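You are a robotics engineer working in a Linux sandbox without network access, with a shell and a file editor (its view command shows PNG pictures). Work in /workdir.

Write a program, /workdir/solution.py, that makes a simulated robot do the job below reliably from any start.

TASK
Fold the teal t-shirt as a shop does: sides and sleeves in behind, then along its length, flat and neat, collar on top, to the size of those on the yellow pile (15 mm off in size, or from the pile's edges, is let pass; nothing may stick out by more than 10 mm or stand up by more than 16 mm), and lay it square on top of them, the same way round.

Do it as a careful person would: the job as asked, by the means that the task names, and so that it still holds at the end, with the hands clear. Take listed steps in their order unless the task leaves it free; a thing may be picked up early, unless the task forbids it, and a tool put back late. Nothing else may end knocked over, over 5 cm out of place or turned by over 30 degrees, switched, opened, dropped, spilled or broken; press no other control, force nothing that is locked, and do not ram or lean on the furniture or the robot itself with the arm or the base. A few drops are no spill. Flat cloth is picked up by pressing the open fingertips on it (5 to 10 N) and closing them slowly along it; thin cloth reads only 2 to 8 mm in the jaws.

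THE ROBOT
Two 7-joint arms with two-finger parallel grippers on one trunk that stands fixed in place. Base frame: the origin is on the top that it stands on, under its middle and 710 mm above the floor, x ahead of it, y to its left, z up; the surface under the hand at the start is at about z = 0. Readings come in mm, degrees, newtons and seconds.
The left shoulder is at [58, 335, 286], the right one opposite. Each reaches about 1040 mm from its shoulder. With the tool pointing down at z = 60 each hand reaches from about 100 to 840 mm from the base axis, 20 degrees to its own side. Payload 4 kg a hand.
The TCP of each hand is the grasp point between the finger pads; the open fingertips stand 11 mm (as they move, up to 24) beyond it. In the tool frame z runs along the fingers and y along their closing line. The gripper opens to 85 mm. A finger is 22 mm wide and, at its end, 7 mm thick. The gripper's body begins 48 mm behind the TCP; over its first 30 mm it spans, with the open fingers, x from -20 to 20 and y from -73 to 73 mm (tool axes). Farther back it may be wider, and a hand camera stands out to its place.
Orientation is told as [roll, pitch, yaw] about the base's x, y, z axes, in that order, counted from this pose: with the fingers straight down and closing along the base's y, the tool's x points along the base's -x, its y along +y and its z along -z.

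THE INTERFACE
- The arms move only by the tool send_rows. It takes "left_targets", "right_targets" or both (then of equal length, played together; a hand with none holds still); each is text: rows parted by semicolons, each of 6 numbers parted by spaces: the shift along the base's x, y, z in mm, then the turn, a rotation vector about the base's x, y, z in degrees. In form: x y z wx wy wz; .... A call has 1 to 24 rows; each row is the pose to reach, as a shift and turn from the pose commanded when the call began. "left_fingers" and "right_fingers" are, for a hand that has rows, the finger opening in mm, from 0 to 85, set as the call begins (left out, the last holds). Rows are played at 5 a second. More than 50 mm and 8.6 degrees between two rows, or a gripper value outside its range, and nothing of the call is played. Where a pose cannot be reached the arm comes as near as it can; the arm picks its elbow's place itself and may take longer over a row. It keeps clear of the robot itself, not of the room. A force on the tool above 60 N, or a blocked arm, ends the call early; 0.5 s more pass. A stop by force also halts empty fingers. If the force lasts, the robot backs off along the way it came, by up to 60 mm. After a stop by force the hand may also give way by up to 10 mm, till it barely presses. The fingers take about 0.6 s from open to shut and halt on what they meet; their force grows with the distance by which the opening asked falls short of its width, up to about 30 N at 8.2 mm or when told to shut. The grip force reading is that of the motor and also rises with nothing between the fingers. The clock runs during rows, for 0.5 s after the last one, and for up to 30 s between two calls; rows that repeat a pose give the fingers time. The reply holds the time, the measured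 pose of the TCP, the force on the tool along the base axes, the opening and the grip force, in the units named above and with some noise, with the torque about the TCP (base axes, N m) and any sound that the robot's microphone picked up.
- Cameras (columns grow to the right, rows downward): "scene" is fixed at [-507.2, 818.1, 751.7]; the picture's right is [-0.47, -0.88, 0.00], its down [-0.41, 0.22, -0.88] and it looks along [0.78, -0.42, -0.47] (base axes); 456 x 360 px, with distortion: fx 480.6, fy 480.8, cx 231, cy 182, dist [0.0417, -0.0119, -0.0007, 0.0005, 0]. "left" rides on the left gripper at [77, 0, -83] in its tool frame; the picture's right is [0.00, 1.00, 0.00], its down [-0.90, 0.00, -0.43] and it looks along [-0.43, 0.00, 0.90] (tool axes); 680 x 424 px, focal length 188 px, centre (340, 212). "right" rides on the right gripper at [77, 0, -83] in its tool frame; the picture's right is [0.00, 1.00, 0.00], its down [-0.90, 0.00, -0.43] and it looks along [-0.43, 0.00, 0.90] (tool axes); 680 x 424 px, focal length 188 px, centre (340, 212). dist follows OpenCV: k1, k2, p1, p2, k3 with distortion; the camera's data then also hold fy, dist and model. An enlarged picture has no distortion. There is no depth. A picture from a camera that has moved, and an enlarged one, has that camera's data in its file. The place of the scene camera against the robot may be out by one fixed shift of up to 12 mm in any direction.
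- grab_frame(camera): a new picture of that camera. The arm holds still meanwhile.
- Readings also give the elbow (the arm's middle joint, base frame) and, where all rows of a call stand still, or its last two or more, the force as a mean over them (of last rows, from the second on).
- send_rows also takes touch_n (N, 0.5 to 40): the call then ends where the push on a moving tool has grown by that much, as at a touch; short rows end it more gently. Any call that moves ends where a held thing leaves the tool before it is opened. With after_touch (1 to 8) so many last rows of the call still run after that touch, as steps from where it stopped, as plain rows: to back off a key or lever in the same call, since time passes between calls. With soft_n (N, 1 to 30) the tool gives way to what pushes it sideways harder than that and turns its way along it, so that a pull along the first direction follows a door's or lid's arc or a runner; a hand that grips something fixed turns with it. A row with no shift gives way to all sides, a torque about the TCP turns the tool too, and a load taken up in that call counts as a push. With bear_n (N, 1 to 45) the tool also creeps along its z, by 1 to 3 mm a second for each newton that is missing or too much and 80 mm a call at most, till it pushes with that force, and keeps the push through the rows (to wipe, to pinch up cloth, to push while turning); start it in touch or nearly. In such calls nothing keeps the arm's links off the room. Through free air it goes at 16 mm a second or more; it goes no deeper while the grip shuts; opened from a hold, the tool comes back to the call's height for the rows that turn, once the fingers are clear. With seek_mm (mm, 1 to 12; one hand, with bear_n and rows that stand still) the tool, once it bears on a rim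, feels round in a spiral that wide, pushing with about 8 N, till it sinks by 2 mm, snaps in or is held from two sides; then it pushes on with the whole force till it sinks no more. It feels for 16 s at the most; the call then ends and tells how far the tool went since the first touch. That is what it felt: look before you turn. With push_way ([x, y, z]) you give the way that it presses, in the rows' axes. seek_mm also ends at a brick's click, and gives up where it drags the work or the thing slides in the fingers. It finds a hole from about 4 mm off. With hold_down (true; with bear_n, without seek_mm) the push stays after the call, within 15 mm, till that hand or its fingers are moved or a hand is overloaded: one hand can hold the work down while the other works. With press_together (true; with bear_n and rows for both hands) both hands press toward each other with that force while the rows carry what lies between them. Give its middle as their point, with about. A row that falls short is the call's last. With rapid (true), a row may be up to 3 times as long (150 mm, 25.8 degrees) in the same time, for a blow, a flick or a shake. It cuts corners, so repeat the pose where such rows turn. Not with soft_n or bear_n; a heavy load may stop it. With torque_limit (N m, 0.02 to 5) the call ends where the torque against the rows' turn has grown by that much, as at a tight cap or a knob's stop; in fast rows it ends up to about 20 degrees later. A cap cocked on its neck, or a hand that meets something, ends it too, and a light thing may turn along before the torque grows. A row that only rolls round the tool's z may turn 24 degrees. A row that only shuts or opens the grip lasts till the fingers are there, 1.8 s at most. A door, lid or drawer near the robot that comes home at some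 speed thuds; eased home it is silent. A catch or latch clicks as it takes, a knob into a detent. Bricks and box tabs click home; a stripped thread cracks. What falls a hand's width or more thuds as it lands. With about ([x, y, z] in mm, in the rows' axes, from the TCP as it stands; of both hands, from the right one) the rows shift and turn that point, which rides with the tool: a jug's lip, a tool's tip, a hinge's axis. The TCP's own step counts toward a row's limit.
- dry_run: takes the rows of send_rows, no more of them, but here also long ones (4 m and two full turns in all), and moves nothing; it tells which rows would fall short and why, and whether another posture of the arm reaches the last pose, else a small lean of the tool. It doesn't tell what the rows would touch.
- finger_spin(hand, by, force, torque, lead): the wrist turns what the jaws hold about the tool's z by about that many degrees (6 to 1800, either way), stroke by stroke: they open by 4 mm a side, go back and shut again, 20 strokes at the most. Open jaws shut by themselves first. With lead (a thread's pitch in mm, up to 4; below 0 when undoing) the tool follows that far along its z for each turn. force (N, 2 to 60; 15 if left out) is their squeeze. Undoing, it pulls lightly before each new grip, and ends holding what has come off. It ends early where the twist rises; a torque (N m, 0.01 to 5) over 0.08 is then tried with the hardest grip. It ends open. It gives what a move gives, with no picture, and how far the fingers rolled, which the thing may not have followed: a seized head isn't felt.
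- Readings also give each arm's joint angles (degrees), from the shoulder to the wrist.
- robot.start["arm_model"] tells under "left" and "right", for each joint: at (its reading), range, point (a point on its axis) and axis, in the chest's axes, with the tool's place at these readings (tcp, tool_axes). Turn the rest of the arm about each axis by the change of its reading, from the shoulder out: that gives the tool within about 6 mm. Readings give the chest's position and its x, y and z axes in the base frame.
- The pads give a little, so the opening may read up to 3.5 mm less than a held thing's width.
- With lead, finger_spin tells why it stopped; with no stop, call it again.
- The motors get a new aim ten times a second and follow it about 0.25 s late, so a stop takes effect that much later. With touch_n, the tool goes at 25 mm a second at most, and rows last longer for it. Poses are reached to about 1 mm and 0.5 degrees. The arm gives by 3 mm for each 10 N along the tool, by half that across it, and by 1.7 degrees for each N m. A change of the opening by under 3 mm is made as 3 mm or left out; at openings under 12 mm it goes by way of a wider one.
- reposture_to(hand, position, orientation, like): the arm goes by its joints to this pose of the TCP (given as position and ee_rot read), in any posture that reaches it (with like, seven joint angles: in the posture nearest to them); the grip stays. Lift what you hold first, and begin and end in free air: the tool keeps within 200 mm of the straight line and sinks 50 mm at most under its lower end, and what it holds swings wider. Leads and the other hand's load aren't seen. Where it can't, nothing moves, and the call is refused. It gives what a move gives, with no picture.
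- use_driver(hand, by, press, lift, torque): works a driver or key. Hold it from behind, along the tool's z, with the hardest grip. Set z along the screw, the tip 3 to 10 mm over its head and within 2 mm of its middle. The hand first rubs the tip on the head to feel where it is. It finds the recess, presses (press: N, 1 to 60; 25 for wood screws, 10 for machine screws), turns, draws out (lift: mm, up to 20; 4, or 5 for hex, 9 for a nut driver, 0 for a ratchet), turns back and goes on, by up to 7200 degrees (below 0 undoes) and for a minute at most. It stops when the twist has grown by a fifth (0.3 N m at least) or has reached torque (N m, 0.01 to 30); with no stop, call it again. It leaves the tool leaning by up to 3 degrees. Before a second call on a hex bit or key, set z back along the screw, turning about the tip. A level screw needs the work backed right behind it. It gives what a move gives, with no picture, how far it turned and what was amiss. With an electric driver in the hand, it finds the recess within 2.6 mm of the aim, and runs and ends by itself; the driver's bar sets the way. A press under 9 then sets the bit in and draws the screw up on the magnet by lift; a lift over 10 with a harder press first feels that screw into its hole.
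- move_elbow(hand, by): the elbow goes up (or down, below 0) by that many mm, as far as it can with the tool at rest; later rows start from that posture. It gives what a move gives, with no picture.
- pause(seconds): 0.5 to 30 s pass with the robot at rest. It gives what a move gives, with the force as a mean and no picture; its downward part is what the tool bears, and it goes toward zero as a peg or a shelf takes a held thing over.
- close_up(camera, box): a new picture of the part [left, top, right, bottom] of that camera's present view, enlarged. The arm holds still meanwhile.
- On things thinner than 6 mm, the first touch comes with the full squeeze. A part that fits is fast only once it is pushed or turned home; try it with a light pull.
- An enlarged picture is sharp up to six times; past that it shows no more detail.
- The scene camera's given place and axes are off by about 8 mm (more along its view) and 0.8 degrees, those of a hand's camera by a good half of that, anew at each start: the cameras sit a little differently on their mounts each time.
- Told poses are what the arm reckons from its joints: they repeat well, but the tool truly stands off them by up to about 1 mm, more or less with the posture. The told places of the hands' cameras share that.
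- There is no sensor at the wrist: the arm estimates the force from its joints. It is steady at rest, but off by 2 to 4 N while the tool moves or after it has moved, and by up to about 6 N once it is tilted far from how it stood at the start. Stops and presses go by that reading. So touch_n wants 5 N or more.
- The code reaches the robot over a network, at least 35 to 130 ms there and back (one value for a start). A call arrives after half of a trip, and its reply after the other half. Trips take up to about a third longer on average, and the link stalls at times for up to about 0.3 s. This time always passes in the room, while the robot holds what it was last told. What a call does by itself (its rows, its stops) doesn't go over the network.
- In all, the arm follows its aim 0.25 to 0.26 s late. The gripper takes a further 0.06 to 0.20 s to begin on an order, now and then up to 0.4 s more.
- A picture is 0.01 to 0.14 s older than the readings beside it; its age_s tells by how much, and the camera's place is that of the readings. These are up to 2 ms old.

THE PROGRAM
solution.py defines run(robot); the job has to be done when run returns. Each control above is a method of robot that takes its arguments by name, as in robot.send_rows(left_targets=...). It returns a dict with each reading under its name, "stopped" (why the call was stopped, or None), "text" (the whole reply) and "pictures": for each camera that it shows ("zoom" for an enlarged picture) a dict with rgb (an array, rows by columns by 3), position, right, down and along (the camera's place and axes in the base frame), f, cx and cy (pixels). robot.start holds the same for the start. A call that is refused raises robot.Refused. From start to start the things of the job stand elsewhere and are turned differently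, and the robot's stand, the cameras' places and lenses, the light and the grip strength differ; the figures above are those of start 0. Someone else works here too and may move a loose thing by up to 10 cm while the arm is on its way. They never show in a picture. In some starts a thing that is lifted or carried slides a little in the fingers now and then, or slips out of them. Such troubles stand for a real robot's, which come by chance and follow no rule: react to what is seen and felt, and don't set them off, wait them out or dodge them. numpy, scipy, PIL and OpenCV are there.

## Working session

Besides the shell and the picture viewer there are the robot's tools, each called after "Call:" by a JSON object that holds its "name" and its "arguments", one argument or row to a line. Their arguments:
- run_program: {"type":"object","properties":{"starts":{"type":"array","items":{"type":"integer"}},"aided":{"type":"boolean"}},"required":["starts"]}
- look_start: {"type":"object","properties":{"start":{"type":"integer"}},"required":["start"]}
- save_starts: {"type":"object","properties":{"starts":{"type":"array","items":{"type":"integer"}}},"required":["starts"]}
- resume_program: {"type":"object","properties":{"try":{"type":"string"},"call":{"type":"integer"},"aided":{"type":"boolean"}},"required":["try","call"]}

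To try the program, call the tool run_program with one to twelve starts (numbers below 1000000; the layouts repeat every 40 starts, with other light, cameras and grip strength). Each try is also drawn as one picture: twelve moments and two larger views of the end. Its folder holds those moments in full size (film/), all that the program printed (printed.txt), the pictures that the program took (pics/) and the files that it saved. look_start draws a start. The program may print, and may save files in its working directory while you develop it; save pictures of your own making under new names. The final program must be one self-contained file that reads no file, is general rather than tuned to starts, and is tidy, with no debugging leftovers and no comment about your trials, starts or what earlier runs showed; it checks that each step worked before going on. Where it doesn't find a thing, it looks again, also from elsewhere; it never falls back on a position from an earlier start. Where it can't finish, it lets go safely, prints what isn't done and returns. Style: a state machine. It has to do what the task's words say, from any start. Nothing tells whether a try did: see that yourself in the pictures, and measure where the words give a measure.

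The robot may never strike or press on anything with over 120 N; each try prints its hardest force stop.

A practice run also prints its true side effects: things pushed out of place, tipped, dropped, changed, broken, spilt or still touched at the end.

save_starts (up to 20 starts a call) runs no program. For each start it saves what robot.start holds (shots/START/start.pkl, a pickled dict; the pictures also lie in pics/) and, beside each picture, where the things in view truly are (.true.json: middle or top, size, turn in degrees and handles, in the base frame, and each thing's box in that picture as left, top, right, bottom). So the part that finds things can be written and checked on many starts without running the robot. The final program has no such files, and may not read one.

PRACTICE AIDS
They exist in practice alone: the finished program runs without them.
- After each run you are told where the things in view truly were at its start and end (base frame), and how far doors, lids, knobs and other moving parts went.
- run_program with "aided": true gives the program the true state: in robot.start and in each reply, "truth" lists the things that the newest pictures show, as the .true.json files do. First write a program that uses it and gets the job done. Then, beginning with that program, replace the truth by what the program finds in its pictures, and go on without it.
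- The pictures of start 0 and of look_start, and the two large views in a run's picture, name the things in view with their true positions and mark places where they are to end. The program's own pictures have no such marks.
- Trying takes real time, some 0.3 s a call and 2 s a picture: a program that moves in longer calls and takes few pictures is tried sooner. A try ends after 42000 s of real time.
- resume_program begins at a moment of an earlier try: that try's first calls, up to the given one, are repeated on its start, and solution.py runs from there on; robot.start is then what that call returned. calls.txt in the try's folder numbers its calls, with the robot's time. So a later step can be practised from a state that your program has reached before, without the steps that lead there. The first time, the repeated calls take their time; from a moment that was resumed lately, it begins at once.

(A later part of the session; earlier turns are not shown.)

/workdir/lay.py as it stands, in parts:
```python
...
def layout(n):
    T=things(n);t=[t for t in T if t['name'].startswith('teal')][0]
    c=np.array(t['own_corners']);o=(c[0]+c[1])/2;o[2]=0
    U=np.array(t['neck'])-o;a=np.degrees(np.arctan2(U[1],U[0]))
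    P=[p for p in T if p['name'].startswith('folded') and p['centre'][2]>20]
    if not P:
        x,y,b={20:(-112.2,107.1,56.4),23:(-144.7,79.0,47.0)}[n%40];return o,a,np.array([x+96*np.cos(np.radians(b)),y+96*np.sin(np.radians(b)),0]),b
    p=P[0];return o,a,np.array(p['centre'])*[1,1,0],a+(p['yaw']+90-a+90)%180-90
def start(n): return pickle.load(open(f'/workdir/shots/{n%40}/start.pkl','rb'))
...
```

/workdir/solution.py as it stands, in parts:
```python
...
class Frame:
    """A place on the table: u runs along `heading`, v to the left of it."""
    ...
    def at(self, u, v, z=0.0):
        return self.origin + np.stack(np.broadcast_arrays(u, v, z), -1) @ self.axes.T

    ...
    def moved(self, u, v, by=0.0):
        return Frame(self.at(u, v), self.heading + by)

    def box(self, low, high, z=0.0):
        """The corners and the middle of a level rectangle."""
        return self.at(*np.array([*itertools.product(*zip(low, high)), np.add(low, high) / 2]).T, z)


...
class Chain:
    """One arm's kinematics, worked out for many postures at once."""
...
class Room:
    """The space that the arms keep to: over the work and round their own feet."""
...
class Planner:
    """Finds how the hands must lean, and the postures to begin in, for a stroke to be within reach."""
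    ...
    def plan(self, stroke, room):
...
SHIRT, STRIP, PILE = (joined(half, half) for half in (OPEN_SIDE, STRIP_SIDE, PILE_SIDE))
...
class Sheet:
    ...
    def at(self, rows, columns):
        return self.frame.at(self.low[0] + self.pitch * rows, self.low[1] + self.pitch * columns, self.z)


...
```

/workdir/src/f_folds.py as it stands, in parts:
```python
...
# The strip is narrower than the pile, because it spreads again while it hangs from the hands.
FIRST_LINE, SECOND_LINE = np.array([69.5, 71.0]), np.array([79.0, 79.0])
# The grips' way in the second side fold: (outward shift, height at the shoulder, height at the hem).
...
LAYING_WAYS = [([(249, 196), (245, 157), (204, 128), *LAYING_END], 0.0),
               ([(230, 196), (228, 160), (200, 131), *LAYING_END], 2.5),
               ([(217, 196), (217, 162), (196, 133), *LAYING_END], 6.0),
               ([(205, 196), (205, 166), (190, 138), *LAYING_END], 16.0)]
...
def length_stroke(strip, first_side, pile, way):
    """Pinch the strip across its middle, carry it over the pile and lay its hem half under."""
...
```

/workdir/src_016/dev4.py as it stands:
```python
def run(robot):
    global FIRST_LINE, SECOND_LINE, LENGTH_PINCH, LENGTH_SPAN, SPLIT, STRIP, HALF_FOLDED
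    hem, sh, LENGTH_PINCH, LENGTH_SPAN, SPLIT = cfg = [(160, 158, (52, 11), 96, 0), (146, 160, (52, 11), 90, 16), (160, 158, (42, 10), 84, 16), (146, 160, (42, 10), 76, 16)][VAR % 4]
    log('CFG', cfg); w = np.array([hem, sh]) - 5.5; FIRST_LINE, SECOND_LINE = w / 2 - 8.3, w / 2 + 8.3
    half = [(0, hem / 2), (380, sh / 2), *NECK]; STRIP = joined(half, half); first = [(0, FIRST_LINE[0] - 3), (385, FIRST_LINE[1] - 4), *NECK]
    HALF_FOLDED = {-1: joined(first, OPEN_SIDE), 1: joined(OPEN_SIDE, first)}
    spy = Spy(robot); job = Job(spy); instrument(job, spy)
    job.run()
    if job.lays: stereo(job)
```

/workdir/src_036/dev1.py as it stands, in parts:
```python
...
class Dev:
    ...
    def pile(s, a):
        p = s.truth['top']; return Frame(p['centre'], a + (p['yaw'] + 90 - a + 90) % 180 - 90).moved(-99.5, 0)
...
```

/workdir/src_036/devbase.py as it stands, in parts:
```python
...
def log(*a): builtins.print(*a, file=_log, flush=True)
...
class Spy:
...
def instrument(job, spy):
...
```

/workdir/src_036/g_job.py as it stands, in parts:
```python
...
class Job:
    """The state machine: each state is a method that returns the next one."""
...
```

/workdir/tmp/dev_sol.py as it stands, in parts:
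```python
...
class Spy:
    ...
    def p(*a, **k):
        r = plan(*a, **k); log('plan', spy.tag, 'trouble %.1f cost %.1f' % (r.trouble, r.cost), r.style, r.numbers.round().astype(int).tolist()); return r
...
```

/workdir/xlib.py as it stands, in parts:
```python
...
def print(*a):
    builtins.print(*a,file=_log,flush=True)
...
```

View /workdir/tmp/m.png

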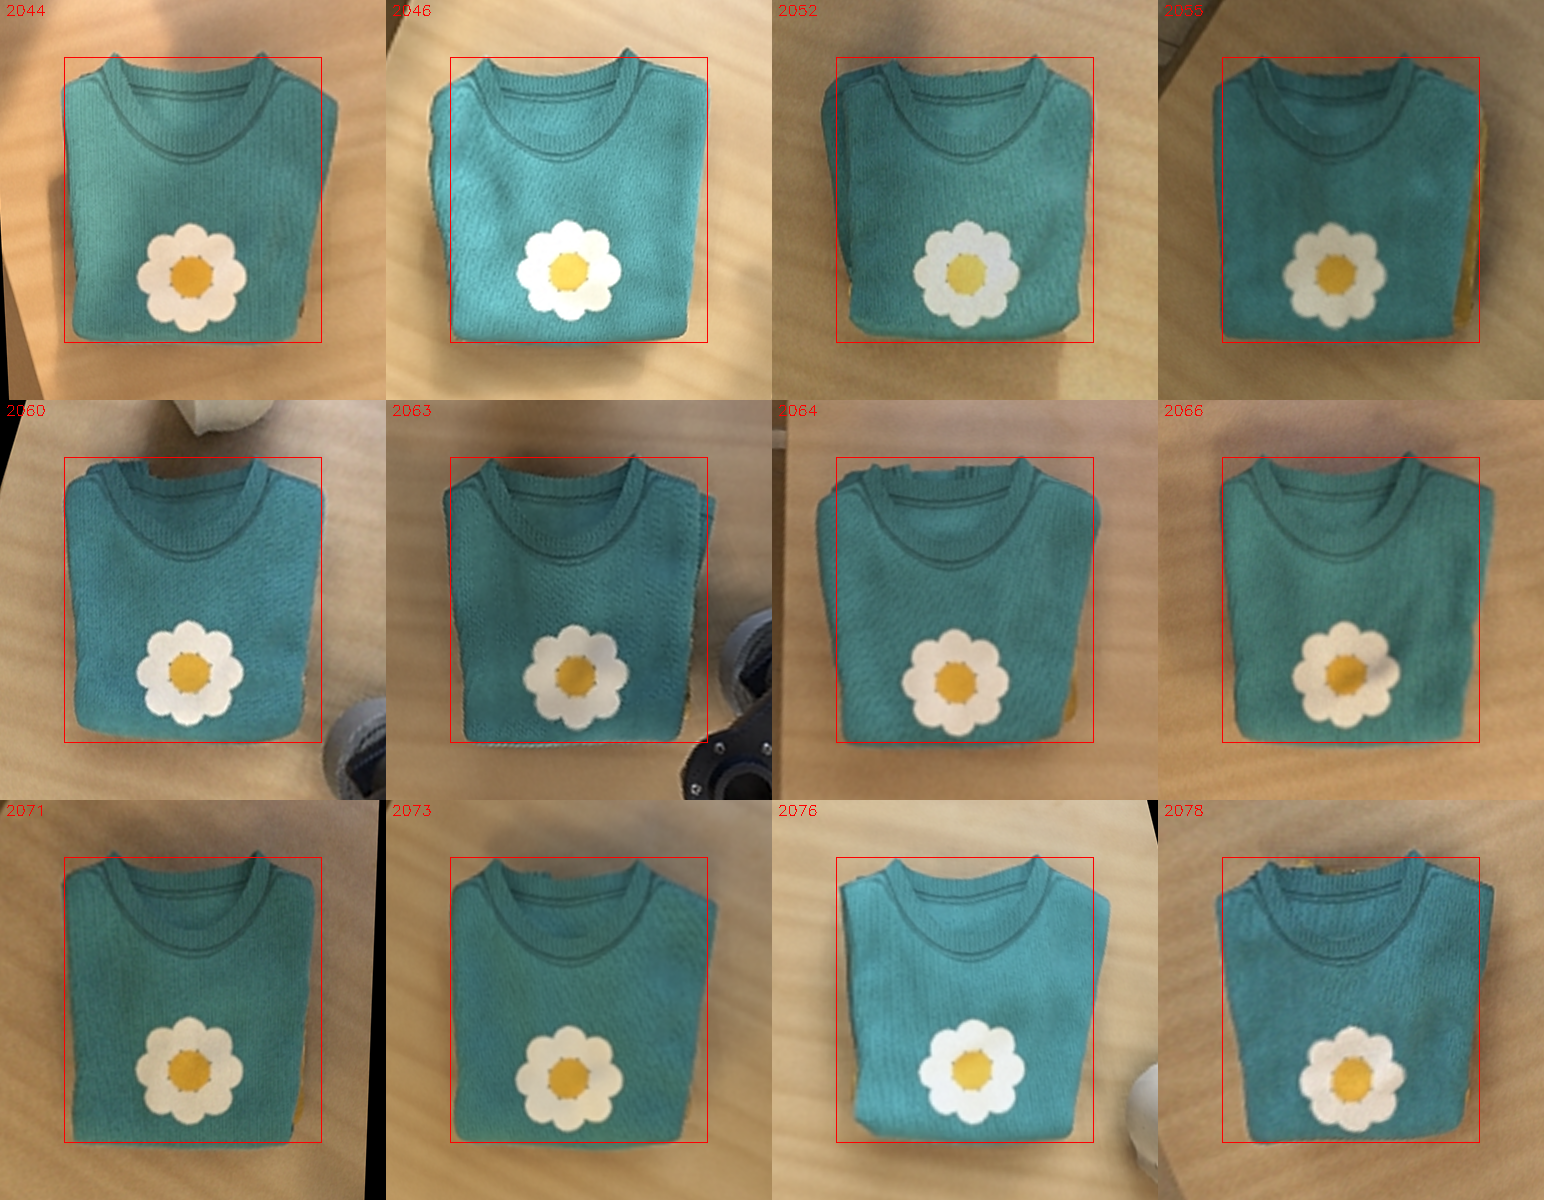

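```bash
cd /workdir; ls runs | sed 's/_start.*//' | sort | uniq -c | tr '\n' ' '; echo; for d in $(ls runs | sed 's/_start.*//' | sort -u); do f=$(ls -d runs/${d}_* | head -1); echo "$d $(ls -d runs/${d}_* | wc -l) $(grep -h '^LENGTH_LINE\|^FIRST_LINE\|^SIDE_PINCH\|^LENGTH_SPAN' $f/solution.py | sed 's/np.array//g' | tr '\n' '|')"; done; ls exps; cat build.sh; wc -l src/dev*.py; cat src/devbase.py src/dev4.py
```

```text
      1 002       1 004       2 005       2 006       1 007       6 008      12 009      12 010       2 011       1 012       1 013       1 014      12 015      12 016       1 017       1 018       1 019      12 020      12 021       1 022       1 023       1 024       1 025      12 026      12 027      12 028      12 029       1 030       1 031       1 032       1 033      12 034      12 035      12 036      12 037 
002 1 
004 1 
005 2 
006 2 
007 1 
008 6 
009 12 
010 12 
011 2 FIRST_LINE, SECOND_LINE = 76.0, 93.0|
012 1 FIRST_LINE, SECOND_LINE = 76.0, 93.0|
013 1 FIRST_LINE, SECOND_LINE = 76.0, 93.0|
014 1 FIRST_LINE, SECOND_LINE = 76.0, 93.0|
015 12 FIRST_LINE, SECOND_LINE = ([77.0, 68.0]), ([94.0, 84.0])|LENGTH_LINE, LENGTH_SPAN = 196.0, 100.0|
016 12 FIRST_LINE, SECOND_LINE = ([77.0, 68.0]), ([94.0, 84.0])|LENGTH_LINE, LENGTH_SPAN = 196.0, 100.0|
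017 1 FIRST_LINE, SECOND_LINE = ([77.0, 68.0]), ([94.0, 84.0])|LENGTH_LINE, LENGTH_SPAN = 196.0, 100.0|
018 1 FIRST_LINE, SECOND_LINE = ([77.0, 68.0]), ([94.0, 84.0])|LENGTH_LINE, LENGTH_SPAN = 196.0, 100.0|
019 1 FIRST_LINE, SECOND_LINE = ([77.0, 68.0]), ([94.0, 84.0])|LENGTH_LINE, LENGTH_SPAN = 196.0, 100.0|
020 12 FIRST_LINE, SECOND_LINE = ([74.0, 69.5]), ([82.5, 86.0])|LENGTH_LINE, LENGTH_SPAN = 199.0, 94.0|SIDE_PINCH, LENGTH_PINCH = (30, 7, 5), (52, 10, 9)|
021 12 FIRST_LINE, SECOND_LINE = ([72.5, 66.5]), ([80.5, 77.0])|LENGTH_LINE, LENGTH_SPAN = 199.0, 94.0|SIDE_PINCH, LENGTH_PINCH = (30, 7, 5), (52, 10, 9)|
022 1 FIRST_LINE, SECOND_LINE = ([72.5, 66.5]), ([80.5, 77.0])|LENGTH_LINE, LENGTH_SPAN = 199.0, 94.0|SIDE_PINCH, LENGTH_PINCH = (30, 7, 5), (52, 10, 9)|
023 1 FIRST_LINE, SECOND_LINE = ([72.5, 66.5]), ([80.5, 77.0])|LENGTH_LINE, LENGTH_SPAN = 199.0, 94.0|SIDE_PINCH, LENGTH_PINCH = (30, 7, 5), (52, 10, 9)|
024 1 FIRST_LINE, SECOND_LINE = ([72.5, 66.5]), ([80.5, 77.0])|LENGTH_LINE, LENGTH_SPAN = 199.0, 94.0|SIDE_PINCH, LENGTH_PINCH = (30, 7, 5), (52, 10, 9)|
025 1 FIRST_LINE, SECOND_LINE = ([72.5, 66.5]), ([80.5, 77.0])|LENGTH_LINE, LENGTH_SPAN = 199.0, 94.0|SIDE_PINCH, LENGTH_PINCH = (30, 7, 5), (52, 10, 9)|
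026 12 FIRST_LINE, SECOND_LINE = ([69.5, 67.0]), ([77.5, 78.0])|LENGTH_LINE, LENGTH_SPAN = 199.5, 94.0|SIDE_PINCH, LENGTH_PINCH = (30, 7, 5), (52, 10, 9)|
027 12 FIRST_LINE, SECOND_LINE = ([69.5, 67.0]), ([77.5, 78.0])|LENGTH_LINE, LENGTH_SPAN = 199.5, 94.0|SIDE_PINCH, LENGTH_PINCH = (30, 7, 5), (52, 10, 9)|FIRST_LINE, SECOND_LINE = (LINES, float)|
028 12 FIRST_LINE, SECOND_LINE = ([69.5, 71.0]), ([77.5, 77.0])|LENGTH_LINE, LENGTH_SPAN = 199.5, 94.0|SIDE_PINCH, LENGTH_PINCH = (30, 7, 5), (52, 10, 9)|
029 12 FIRST_LINE, SECOND_LINE = ([69.5, 71.0]), ([77.5, 77.0])|LENGTH_LINE, LENGTH_SPAN = 199.5, 94.0|SIDE_PINCH, LENGTH_PINCH = (30, 7, 5), (70, 10, 9)|
030 1 FIRST_LINE, SECOND_LINE = ([69.5, 71.0]), ([77.5, 77.0])|LENGTH_LINE, LENGTH_SPAN = 199.5, 94.0|SIDE_PINCH, LENGTH_PINCH = (30, 7, 5), (70, 10, 9)|
031 1 FIRST_LINE, SECOND_LINE = ([69.5, 71.0]), ([77.5, 77.0])|LENGTH_LINE, LENGTH_SPAN = 199.5, 94.0|SIDE_PINCH, LENGTH_PINCH = (30, 7, 5), (70, 10, 9)|
032 1 FIRST_LINE, SECOND_LINE = ([69.5, 71.0]), ([77.5, 77.0])|LENGTH_LINE, LENGTH_SPAN = 199.5, 94.0|SIDE_PINCH, LENGTH_PINCH = (30, 7, 5), (70, 10, 9)|
033 1 FIRST_LINE, SECOND_LINE = ([69.5, 71.0]), ([77.5, 77.0])|LENGTH_LINE, LENGTH_SPAN = 199.5, 94.0|SIDE_PINCH, LENGTH_PINCH = (30, 7, 5), (70, 10, 9)|
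034 12 FIRST_LINE, SECOND_LINE = ([69.5, 71.0]), ([77.5, 77.0])|LENGTH_LINE, LENGTH_SPAN = 199.5, 94.0|SIDE_PINCH, LENGTH_PINCH = (30, 7, 5), (70, 10, 9)|
035 12 FIRST_LINE, SECOND_LINE = ([69.5, 71.0]), ([77.5, 77.0])|LENGTH_LINE, LENGTH_SPAN = 199.5, 94.0|SIDE_PINCH, LENGTH_PINCH = (30, 7, 5), (70, 10, 9)|
036 12 FIRST_LINE, SECOND_LINE = ([69.5, 71.0]), ([77.5, 77.0])|LENGTH_LINE, LENGTH_SPAN = 199.5, 94.0|SIDE_PINCH, LENGTH_PINCH = (30, 7, 5), (70, 10, 9)|
037 12 FIRST_LINE, SECOND_LINE = ([69.5, 71.0]), ([79.0, 79.0])|LENGTH_LINE, LENGTH_SPAN = 199.5, 94.0|SIDE_PINCH, LENGTH_PINCH = (30, 7, 5), (70, 10, 9)|
a.py
b.py
c.py
#!/bin/bash
# build.sh LAST...  -> solution.py
cd /workdir/src; cat a_geometry.py b_arms.py c_plan.py d_rig.py e_see.py e_eyes.py f_folds.py "$@" > ../solution.py
   96 src/dev1.py
   11 src/dev2.py
   71 src/dev3.py
    4 src/dev4.py
   62 src/dev5.py
   67 src/dev6.py
    5 src/dev7.py
   80 src/devbase.py
  396 total

import os, time, pickle, builtins, traceback
_log = open('log.txt', 'w')
def log(*a): builtins.print(*a, file=_log, flush=True)
START = int(os.getcwd().split('start')[-1]); VAR = START // 40
class Spy:
    def __init__(s, robot):
        s.r = robot; s.start = robot.start; s.Refused = robot.Refused; s.n = 0; s.tag = 'start'; s.t0 = time.time(); s.truth = {}; s.last = robot.start; s.note(robot.start)
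    def note(s, r):
        for t in r.get('truth', []):
            if t['name'].startswith('teal'): s.truth['shirt'] = t
            if t['name'].startswith('folded'): s.truth['top' if t['centre'][2] > 20 else 'low'] = t
    def keep(s, r, cam, z=''):
        s.note(r); p = list(r['pictures'].values())[0]
        pickle.dump(dict(pic=p, truth=r.get('truth'), hand=cam, corr=s.job.eyes.corrections.get(cam, np.zeros(6)), pile=s.job.pile and (s.job.pile.origin, s.job.pile.heading), shirt=s.job.shirt and (s.job.shirt.origin, s.job.shirt.heading)), open('v%02d_%s%s.pkl' % (s.n, s.tag, z), 'wb')); s.n += 1
        t = s.truth.get('shirt')
        if t and not z and any(x['name'].startswith('teal') for x in r.get('truth', [])): log('   T', {k: t[k] for k in ('centre', 'corners', 'top_z', 'own_corners', 'neck')})
        return r
    def grab_frame(s, camera): return s.keep(s.r.grab_frame(camera=camera), camera)
    def close_up(s, camera, box): return s.keep(s.r.close_up(camera=camera, box=box), camera, 'z')
    def show(s, what):
        l = s.last; log(what, 't=%.1f' % l['time'], 'real %.0f' % (time.time() - s.t0), l['stopped'] or '')
        for h in HANDS: log('    ', h, l[h + '_position'], l[h + '_ee_rot'], 'F', l[h + '_ft_force'], 'op', l[h + '_opening'], 'J', l[h + '_joint angles'])
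    def send_rows(s, **k):
        s.last = s.r.send_rows(**k); s.show('shut' if k.get('left_fingers', k.get('right_fingers')) == 0 else 'rows'); return s.last
    def reposture_to(s, **k):
        try: s.last = s.r.reposture_to(**k)
        except s.Refused as e: log('REFUSED', e, k['hand'], np.round(k['position']), np.round(k['orientation']), np.round(k['like'])); raise
        s.show('post'); return s.last
    def pause(s, **k):
        s.last = s.r.pause(**k); s.show('PAUSE'); return s.last
def instrument(job, spy):
    spy.job = job
    def wrap_state(name):
        f = getattr(job, name)
        def g(*a, **k):
            spy.tag = name; log('STATE', name)
            try: out = f(*a, **k)
            except Setback as e: log('SETBACK', name, e); raise
            log('  shirt', job.shirt and (job.shirt.origin[:2].round(1).tolist(), round(job.shirt.heading, 1)), 'pile', job.pile and (job.pile.origin[:2].round(1).tolist(), round(job.pile.heading, 1)))
            return out
        g.__name__ = name
        setattr(job, name, g)
    for name in dir(Job):
        if name.split('_')[0] in ('find', 'measure', 'fold', 'check', 'spread', 'lay', 'slide', 'pat', 'return', 'smooth', 'recover') and name not in ('fold_side',): wrap_state(name)
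    plan = job.planner.plan
    def p(*a, **k):
        r = plan(*a, **k); log('plan', spy.tag, 'trouble %.1f cost %.1f' % (r.trouble, r.cost), r.style, r.numbers.round().astype(int).tolist()); return r
    job.planner.plan = p
    def watch(name, show, owner=None):
        f = getattr(owner, name) if owner else globals()[name]
        def g(*a, **k):
            r = f(*a, **k); m = show(a, r)
            if m is not None: log('  ' + name, m)
            return r
        setattr(owner, name, g) if owner else globals().__setitem__(name, g)
    watch('best_match', lambda a, r: 'share %.2f overlap %.2f' % r[1:]); watch('fit_pile', lambda a, r: '%.2f' % r[1])
    watch('edge_line', lambda a, r: (a[1], (r @ [[1, 1], [22, 345]]).round(1).tolist()))
    watch('new_place', lambda a, r: (a[2].name, r and round(shift_between(r, a[0], a[1]), 1)), job)
    watch('route', lambda a, r: 'n %d trouble %.1f' % (len(r[0]), r[1]) if r[1] > 1 else None, job.rig)
    def tr(a, r):
        if spy.tag == 'check_packet' and len(r[0]):
            p = job.pile.local(r[0])[:, :2]; return 'seen %.2f packet %s' % (r[1], np.r_[PILE_LOW - p.min(0), p.max(0) - PILE_HIGH].round().astype(int).tolist())
        if not spy.tag.startswith('fold'): return 'seen %.2f' % r[1]
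    watch('trace', tr)
    look = job.look
    def l(points, *a, **k):
        r = look(points, *a, **k)
        if spy.tag in ('check_shirt', 'check_packet'):
            px = r[0].project(points)[0]; spy.close_up(r[1], [int(x) for x in (*np.maximum(px.min(0) - 10, 0), *np.minimum(px.max(0) + 10, [680, 424]))])
        return r
    job.look = l
def stereo(job, tag='end'):
    spy = job.rig.robot; spy.tag = tag; pts = job.pile.box(PILE_LOW - 25, PILE_HIGH + 25, PILE_TOP + 15)
    try:
        view, hand, _ = job.look(pts); home = job.rig.aim[hand]
        for k, d in enumerate(((0, 0), (-45, -25), (25, -60), (-10, 35))):
            if k: job.rig.play({hand: [(home[0] + [*d, 0], home[1])]}); view = job.eyes.take(hand)
            px = view.project(pts)[0]; spy.close_up(hand, [int(x) for x in (*np.maximum(px.min(0), 0), *np.minimum(px.max(0), [680, 424]))])
    except Setback as e: log('stereo', e)
def run(robot):
    spy = Spy(robot); job = Job(spy); instrument(job, spy)
    job.run()
    if job.laid and not os.environ.get('V'): stereo(job)grep: runs/002_start1/solution.py: No such file or directory
```

```bash
cd /workdir; cat src/dev5.py src/dev6.py src/dev7.py | cut -c1-220
```

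```text
import glob, re, ast
def take_job():
    for f in sorted(glob.glob('/workdir/tmp/queue/*.py')):
        try: os.rename(f, 'exp.py'); return f
        except OSError:
            try:
                os.rename(f, f + '.taken'); open('exp.py', 'w').write(open(f + '.taken').read()); return f
            except OSError: pass
def resume_job(robot, run_dir):
    first = pickle.load(open('/workdir/shots/%d/start.pkl' % (START % 40), 'rb'))
    class R: pass
    r0 = R(); r0.start = first; r0.Refused = robot.Refused
    spy = Spy(r0); job = Job(spy); spy.r = robot; spy.note(robot.start)
    spy.last = job.rig.reading = robot.pause(seconds=0.5); job.rig.aim = {h: job.rig.pose(h) for h in HANDS}
    recs = [pickle.load(open(f, 'rb')) for f in sorted(glob.glob('/workdir/runs/%s/v*.pkl' % run_dir))]
    for r in recs:
        if np.any(r['corr']): job.eyes.corrections[r['hand']] = r['corr']
    job.pile, job.shirt = Frame(*recs[-1]['pile']), Frame(*recs[-1]['shirt'])
    job.known['shirt'] = job.shirt.at(*SHIRT.T), 130
    job.known['pile'] = job.pile.box(PILE_LOW, PILE_HIGH), 150
    line = [l for l in open('/workdir/runs/%s/log.txt' % run_dir) if l.startswith('plan fold_onto') and 'left' in l and 'right' in l][-1]
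    job.style, job.numbers = ast.literal_eval(line[line.index('{'):line.index('}') + 1]), np.array(ast.literal_eval(line[line.rindex('['):]), float)
    instrument(job, spy)
    return job, spy
def scene(job, tag, point, size=170):
    spy = job.rig.robot; spy.tag = tag
    px = job.views[[k for k in spy.start['pictures']].index('scene')].project(point + size * np.array(list(itertools.product((-.8, .8), (-.8, .8), (-.6, .6)))))[0] if not hasattr(job, 'sv') else None
    v = View(spy.r.grab_frame(camera='scene')['pictures']['scene']) if not hasattr(job, 'sview') else job.sview
    job.sview = v; px = v.project(point + size * np.array(list(itertools.product((-.8, .8), (-.8, .8), (-.6, .6)))))[0]
    r = spy.close_up('scene', [int(x) for x in (*np.maximum(px.min(0), 0), *np.minimum(px.max(0), v.rgb.shape[1::-1]))])
    t = [t for t in r.get('truth', []) if t['name'].startswith('teal')]
    if t: log('SCENE', tag, 'top', t[0]['top_z'], job.pile.local(np.array(t[0]['own_corners'])).round().tolist())
def relay(job, way, lift=0.0, opening=30, after=None, stages=None, numbers={}, shots=(), step=30):
    job.rig.holding = set(HANDS); job.folds = 2
    for k, v in numbers.items(): job.numbers[k] = v
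    stroke = length_stroke(job.shirt, job.pile, way)
    if stages: stroke.stage[stroke.key_rows[4]:] = np.interp(np.arange(stroke.key_rows[4], len(stroke.stage)), stroke.key_rows[4:4 + len(stages)], stages)
    plan = job.plan = Plan(job.planner, stroke, job.style, job.numbers, job.room)
    log('WAY', way, lift, opening, stages, numbers, 'trouble', plan.trouble)
    for h, k in (('left', 5), ('right', 11)):
        up = lift * max(0, -job.numbers[k] - 10) * np.clip(plan.stroke.stage - 2, 0, 1)
        plan.poses[h] = [(p + z * UP, a) for (p, a), z in zip(plan.poses[h], up)]
    job.rig.play({h: p[-1:] for h, p in plan.between(3, 4).items()}, step=30); k = 4
    for s in shots:
        if 4 + s > k: job.rig.play(plan.between(k, 4 + s), step=step)
        k = 4 + s; scene(job, 'lay', job.pile.at(150, 0, 110))
    if k < len(plan.stroke.key_rows) - 2: job.rig.play(plan.between(k, -2), step=step)
    if after: after(job, plan)
    else: job.let_go(opening)
    scene(job, 'lay', job.pile.at(110, 0, 60), 130)
    job.rig.robot.tag = 'check_packet'; job.laid = True; job.check_packet()
    stereo(job)
def run(robot):
    log('JOB', take_job()); exec(open('exp.py').read(), dict(globals(), robot=robot))
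def hang(job, tries):
    job.rig.holding = set(HANDS); job.folds = 2; base = job.numbers.copy()
    for dp, ds, dr in tries:
        n = base.copy(); n[2] -= dp; n[8] += dp; n[4] = n[10] = dr
        stroke = length_stroke(job.shirt, job.pile, LAYING_WAYS[0][0]); stroke.span += ds
        plan = Plan(job.planner, stroke, job.style, n, job.room); log('WAY', dp, ds, dr)
        job.rig.play({h: p[-1:] for h, p in plan.between(3, 4).items()}, step=10); job.rig.robot.pause(seconds=0.5)
        scene(job, 'lay', job.pile.at(250, 0, 150), 150)
def scene(job, tag, point, size=170):
    spy = job.rig.robot; old, spy.tag = spy.tag, tag
    v = View(spy.start['pictures']['scene']); px = v.project(point + size * np.array(list(itertools.product((-.8, .8), (-.8, .8), (-.6, .6)))))[0]
    lo, hi = np.clip(px.min(0), 0, np.array(v.rgb.shape[1::-1]) - 40), np.clip(px.max(0), 40, v.rgb.shape[1::-1])
    spy.close_up('scene', [int(x) for x in (*lo, *hi)]); spy.tag = old
def tell(job, tag, frame):
    t = job.rig.robot.truth.get('shirt')
    if t: log('TRUTH', tag, 'top', t['top_z'], 'own', frame.local(np.array(t['own_corners'])).round().tolist(), 'neck', frame.local(np.array(t['neck'])).round().tolist())
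A, B, C = ((82, 81), (91, 92)), ((75, 82), (85, 93)), ((62, 82), (72, 93))
P1, P2, P3, P4 = (150, 60, 0), (165, 80, 10), (148, 80, 0), (172, 56, 10)
VARIANTS = [(150, A, P1, 14, 0), (150, B, P2, 14, 0), (135, A, P3, 14, -25), (135, B, P4, 14, 0), (165, A, P2, 14, -25), (165, B, P1, 14, -25),
            (150, A, P4, 14, 20), (150, B, P3, 24, 0), (120, A, P1, 24, -25), (120, B, P2, 20, 20), (0, B, None, 14, -20), (0, C, None, 14, 0)]
H, LINES, PINCH, RELEASE, ROLL = VARIANTS[VAR % 12]
FIRST_LINE, SECOND_LINE = np.array(LINES, float)
FIRST_SIDE = [(0, FIRST_LINE[0] - 8), (380, FIRST_LINE[1] - 4), *NECK]; w = (FIRST_LINE + SECOND_LINE) / 2
STRIP_SIDE = [(0, w[0]), (375, w[1] + 2), *NECK]; STRIP = joined(STRIP_SIDE, STRIP_SIDE)
HALF_FOLDED = {-1: joined(FIRST_SIDE, OPEN_SIDE), 1: joined(OPEN_SIDE, FIRST_SIDE)}
def table_stroke(strip, h):
    crease = strip.moved(198, 0, -90)
    way = [(8, 28, .1), (70, h - 35, .7), (120, h, 1), (70, h, 2), (10, h - 18, 2.3), (-70, 75, 2.6), (-125, 16, 2.9), (-135, 11, 3), (-135, HOVER, 3)]
    return Stroke(116, [(crease, HOVER, 0, 0), (crease, 0, 0, 0)] + [(crease.moved(0, v), z, 0, s) for v, z, s in way])
def carry_stroke(packet, pile, line, opening, roll0):
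    grip, r = packet.moved(line, 0, 90), line - opening / 2 + 7
    keys = [(grip, HOVER, 0, 0), (grip, 0, 0, 0), (grip.moved(0, 5), 28, 0, .1), (grip.moved(0, 50), 125, 0, .6), (grip.moved(0, 90), PILE_TOP + r + 25, 0, 1)]
    way = [(0, r + 25, 2), (5, r + 3, 2.1), (.42 * r, .88 * r, 2.3), (.78 * r, .6 * r, 2.6), (r - 4, RELEASE + 18, 3), (r, RELEASE, 3), (r, 100, 3)]
    return Stroke(120, keys + [(pile.moved(u, 0, 90), PILE_TOP + z, 0, s) for u, z, s in way], swing=4, rolls=(roll0, 0, 0, ROLL))
def zig_stroke(strip, pile):
    grip = strip.moved(352, 0, 90)
    keys = [(grip, HOVER, 0, 0), (grip, 0, 0, 0), (grip.moved(0, 5), 28, 0, .1), (grip.moved(0, 110), 230, 0, .6), (grip.moved(0, 210), 392, 0, 1)]
    way = [(205, 350, 2), (195, 318, 2), (100, 220, 2), (-10, 138, 2.1), (40, 128, 2.3), (100, 85, 2.6), (132, RELEASE + 18, 3), (137, RELEASE, 3), (137, 100, 3)]
    return Stroke(120, keys + [(pile.moved(u, 0, 90), PILE_TOP + z, 0, s) for u, z, s in way], swing=4, rolls=(0, 0, 0, ROLL))
def middle(job): return np.mean([job.rig.aim[h][0] for h in HANDS], 0)
def fold_length(job):
    plan = job.planner.plan(table_stroke(job.shirt, H), job.room)
    job.grip(plan, *LENGTH_PINCH)
    for a, b in ((2, 5), (5, 7)): job.rig.play(plan.between(a, b), step=30); scene(job, 'T', middle(job) * [1, 1, .4])
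    job.rig.play(plan.between(7, -2), step=30); job.let_go(30)
    job.shirt = job.shirt.moved(198 - 135 - 20, 0); job.rig.robot.tag = 'check_shirt'
    view, _, _ = job.look(job.shirt.box(PILE_LOW - 35, PILE_HIGH + 35, 15))
    outline, seen = trace(view, Sheet(job.shirt, (-150, -250), (350, 250), 14, 1), TEAL)
    offset, slope = np.mean([edge_line(job.shirt.local(outline), side, 25, 165) for side in (-1, 1)], 0)
    f = job.shirt.moved(0, offset, bearing((1, slope))); p = f.local(outline); log('PACKET', p.min(0).round(), p.max(0).round())
    job.shirt = f.moved(p[:, 0].max() - 197, 0); tell(job, 'table', job.shirt); scene(job, 'T', job.shirt.at(100, 0, 20), 130)
    job.folds = 3; job.rig.robot.tag = 'measure_pile'; job.locate_pile(); job.rig.robot.tag = 'carry'
    line, opening, roll0 = PINCH
    plan = job.planner.plan(carry_stroke(job.shirt, job.pile, line, opening, roll0), job.room); job.doubted = job.shirt
    job.grip(plan, opening, 10, 18); scene(job, 'C', middle(job) * [1, 1, .4], 130)
    for a, b in ((2, 5), (5, 8), (8, -2)): job.rig.play(plan.between(a, b), step=30); scene(job, 'C', middle(job) - [0, 0, 60 if b > 0 else 20], 140); tell(job, 'carry', job.pile)
    job.laid, job.after_setback = True, job.check_packet
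    job.let_go(opening); scene(job, 'C', job.pile.at(100, 0, 55), 130); tell(job, 'pile', job.pile)
    return job.check_packet
def zig(job):
    job.rig.robot.tag = 'measure_pile'; job.locate_pile(); job.rig.robot.tag = 'carry'
    plan = job.planner.plan(zig_stroke(job.shirt, job.pile), job.room)
    job.grip(plan, 44, 10, 9)
    for a, b in ((2, 4), (4, 5), (5, 7), (7, 8), (8, -2)):
        job.rig.play(plan.between(a, b), step=30); m = middle(job); scene(job, 'C', m * [1, 1, .5], max(140, m[2] * .75)); tell(job, 'carry', job.pile)
    job.laid, job.after_setback = True, job.check_packet
    job.let_go(44); scene(job, 'C', job.pile.at(100, 0, 55), 130); tell(job, 'pile', job.pile)
    return job.check_packet
MOST_SETBACKS = 1
Job.measure_pile = fold_length if H else zig
Job.forms = property(lambda s: [SHIRT, HALF_FOLDED[s.side], STRIP, PILE][:max(3, s.folds + 1)])
def run(robot):
    spy = Spy(robot); job = Job(spy); instrument(job, spy); log('VARIANT', VARIANTS[VAR % 12])
    job.run()
    if job.laid and not os.environ.get('V'): stereo(job)
if VAR % 2: EASY_COST, SLIDE_PRICE = 3.5, 1.0
def run(robot):
    spy = Spy(robot); job = Job(spy); instrument(job, spy); log('VARIANT', VAR % 2)
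    job.run()
    if job.laid and not os.environ.get('V'): stereo(job)
```

```bash
cd /workdir; sed -i 's/np.array(\[79.0, 79.0\])/np.array([78.0, 77.5])/' src/f_folds.py; ./build.sh g_job.py; cp solution.py tmp/solution_clean.py; cat > sp.py <<'EOF'
import sys,numpy as np,solution as S,lay
for n in map(int,sys.argv[1:]):
    o,a,pc,b=lay.layout(n);st=lay.start(n);ch={h:S.Chain(st,h) for h in S.HANDS}
    shirt=S.Frame(o,a);pile=S.Frame(pc,b).moved(-96,0)
    known=[([np.array(st[h+'_position']) for h in S.HANDS],110),([np.array(st[h+'_elbow']) for h in S.HANDS],62),(shirt.at(*S.SHIRT.T),130),(pile.box(S.PILE_LOW,S.PILE_HIGH),150)]
    room=S.Room(ch,known);strip=shirt.moved(0,7);out=[]
    for span in (94,74,56):
        S.LENGTH_SPAN=span;p=S.Planner(ch).plan(S.length_stroke(strip,-1,pile,S.LAYING_WAYS[0][0]),room)
        out.append('%d: tr %4.1f cost %4.1f pitch %3.0f %3.0f'%(span,p.trouble,p.cost,p.numbers[1],p.numbers[7]))
    print(n,' | '.join(out),flush=True)
EOF
(python sp.py 1 2 5 8 9 10 16 18 > tmp/a.txt &) ; python sp.py 21 25 27 36 4 38 12 26; sleep 5; cat tmp/a.txt
```

```text
21 94: tr  0.0 cost  1.7 pitch -11  14 | 74: tr  0.0 cost  2.3 pitch -18  17 | 56: tr  0.3 cost  6.3 pitch -27  15
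25 94: tr  0.0 cost  1.3 pitch  19  -7 | 74: tr  0.0 cost  2.1 pitch  23 -12 | 56: tr  0.0 cost  2.9 pitch  26 -16
27 94: tr  0.0 cost  2.8 pitch   1  28 | 74: tr  0.0 cost  3.1 pitch  -4  30 | 56: tr  0.0 cost  3.6 pitch  -9  34
36 94: tr  0.0 cost  6.0 pitch -14  28 | 74: tr  0.0 cost  6.3 pitch -20  31 | 56: tr  0.0 cost  7.5 pitch -22  36
4 94: tr  0.0 cost  5.7 pitch   2  35 | 74: tr  0.0 cost  6.1 pitch   1  37 | 56: tr  0.0 cost  7.3 pitch -15  42
38 94: tr  0.0 cost  5.1 pitch -20  23 | 74: tr  0.0 cost  6.3 pitch -27  24 | 56: tr  0.0 cost  7.6 pitch -29  30
12 94: tr  0.0 cost  1.5 pitch  20  -6 | 74: tr  0.0 cost  2.4 pitch  25  -9 | 56: tr  0.0 cost  3.3 pitch  28 -14
26 94: tr  0.0 cost  5.5 pitch -10  31 | 74: tr  0.0 cost  6.3 pitch -16  34 | 56: tr  0.0 cost  5.9 pitch  -9  33
1 94: tr  0.0 cost  1.3 pitch -11  15 | 74: tr  0.0 cost  1.9 pitch -16  18 | 56: tr  0.0 cost  3.0 pitch -16  26
2 94: tr  0.0 cost  3.4 pitch -11  31 | 74: tr  0.0 cost  3.7 pitch  -6  29 | 56: tr  0.0 cost  4.0 pitch -10  32
5 94: tr  0.0 cost  1.7 pitch  -4  20 | 74: tr  0.0 cost  2.2 pitch -11  23 | 56: tr  0.0 cost  2.8 pitch -16  26
8 94: tr  0.0 cost  1.7 pitch -11  15 | 74: tr  0.0 cost  2.4 pitch -17  17 | 56: tr  0.0 cost  3.2 pitch -18  24
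9 94: tr  0.0 cost  1.6 pitch  -4  21 | 74: tr  0.0 cost  2.0 pitch  -9  25 | 56: tr  0.0 cost  2.8 pitch -15  27
10 94: tr  0.0 cost  1.4 pitch -10  16 | 74: tr  0.0 cost  1.8 pitch -13  21 | 56: tr  0.0 cost  2.5 pitch -18  24
16 94: tr  0.0 cost  6.0 pitch  -1  40 | 74: tr  0.0 cost  6.4 pitch   0  40 | 56: tr  0.0 cost  7.4 pitch -11  46
18 94: tr  0.0 cost  1.9 pitch  -8  17 | 74: tr  0.1 cost  3.0 pitch  23 -12 | 56: tr  0.0 cost  4.0 pitch  27 -16
```

```bash
cd /workdir; cat > src/dev8.py <<'EOF'
LENGTH_SPAN = (56.0, 74.0)[VAR % 2]
MOST_SETBACKS = 2
def run(robot):
    spy = Spy(robot); job = Job(spy); instrument(job, spy); log('VARIANT', LENGTH_SPAN)
    job.may_slide = False
    job.run()
EOF
./build.sh g_job.py devbase.py dev8.py; python -m py_compile solution.py
```

```text
(no output)
```

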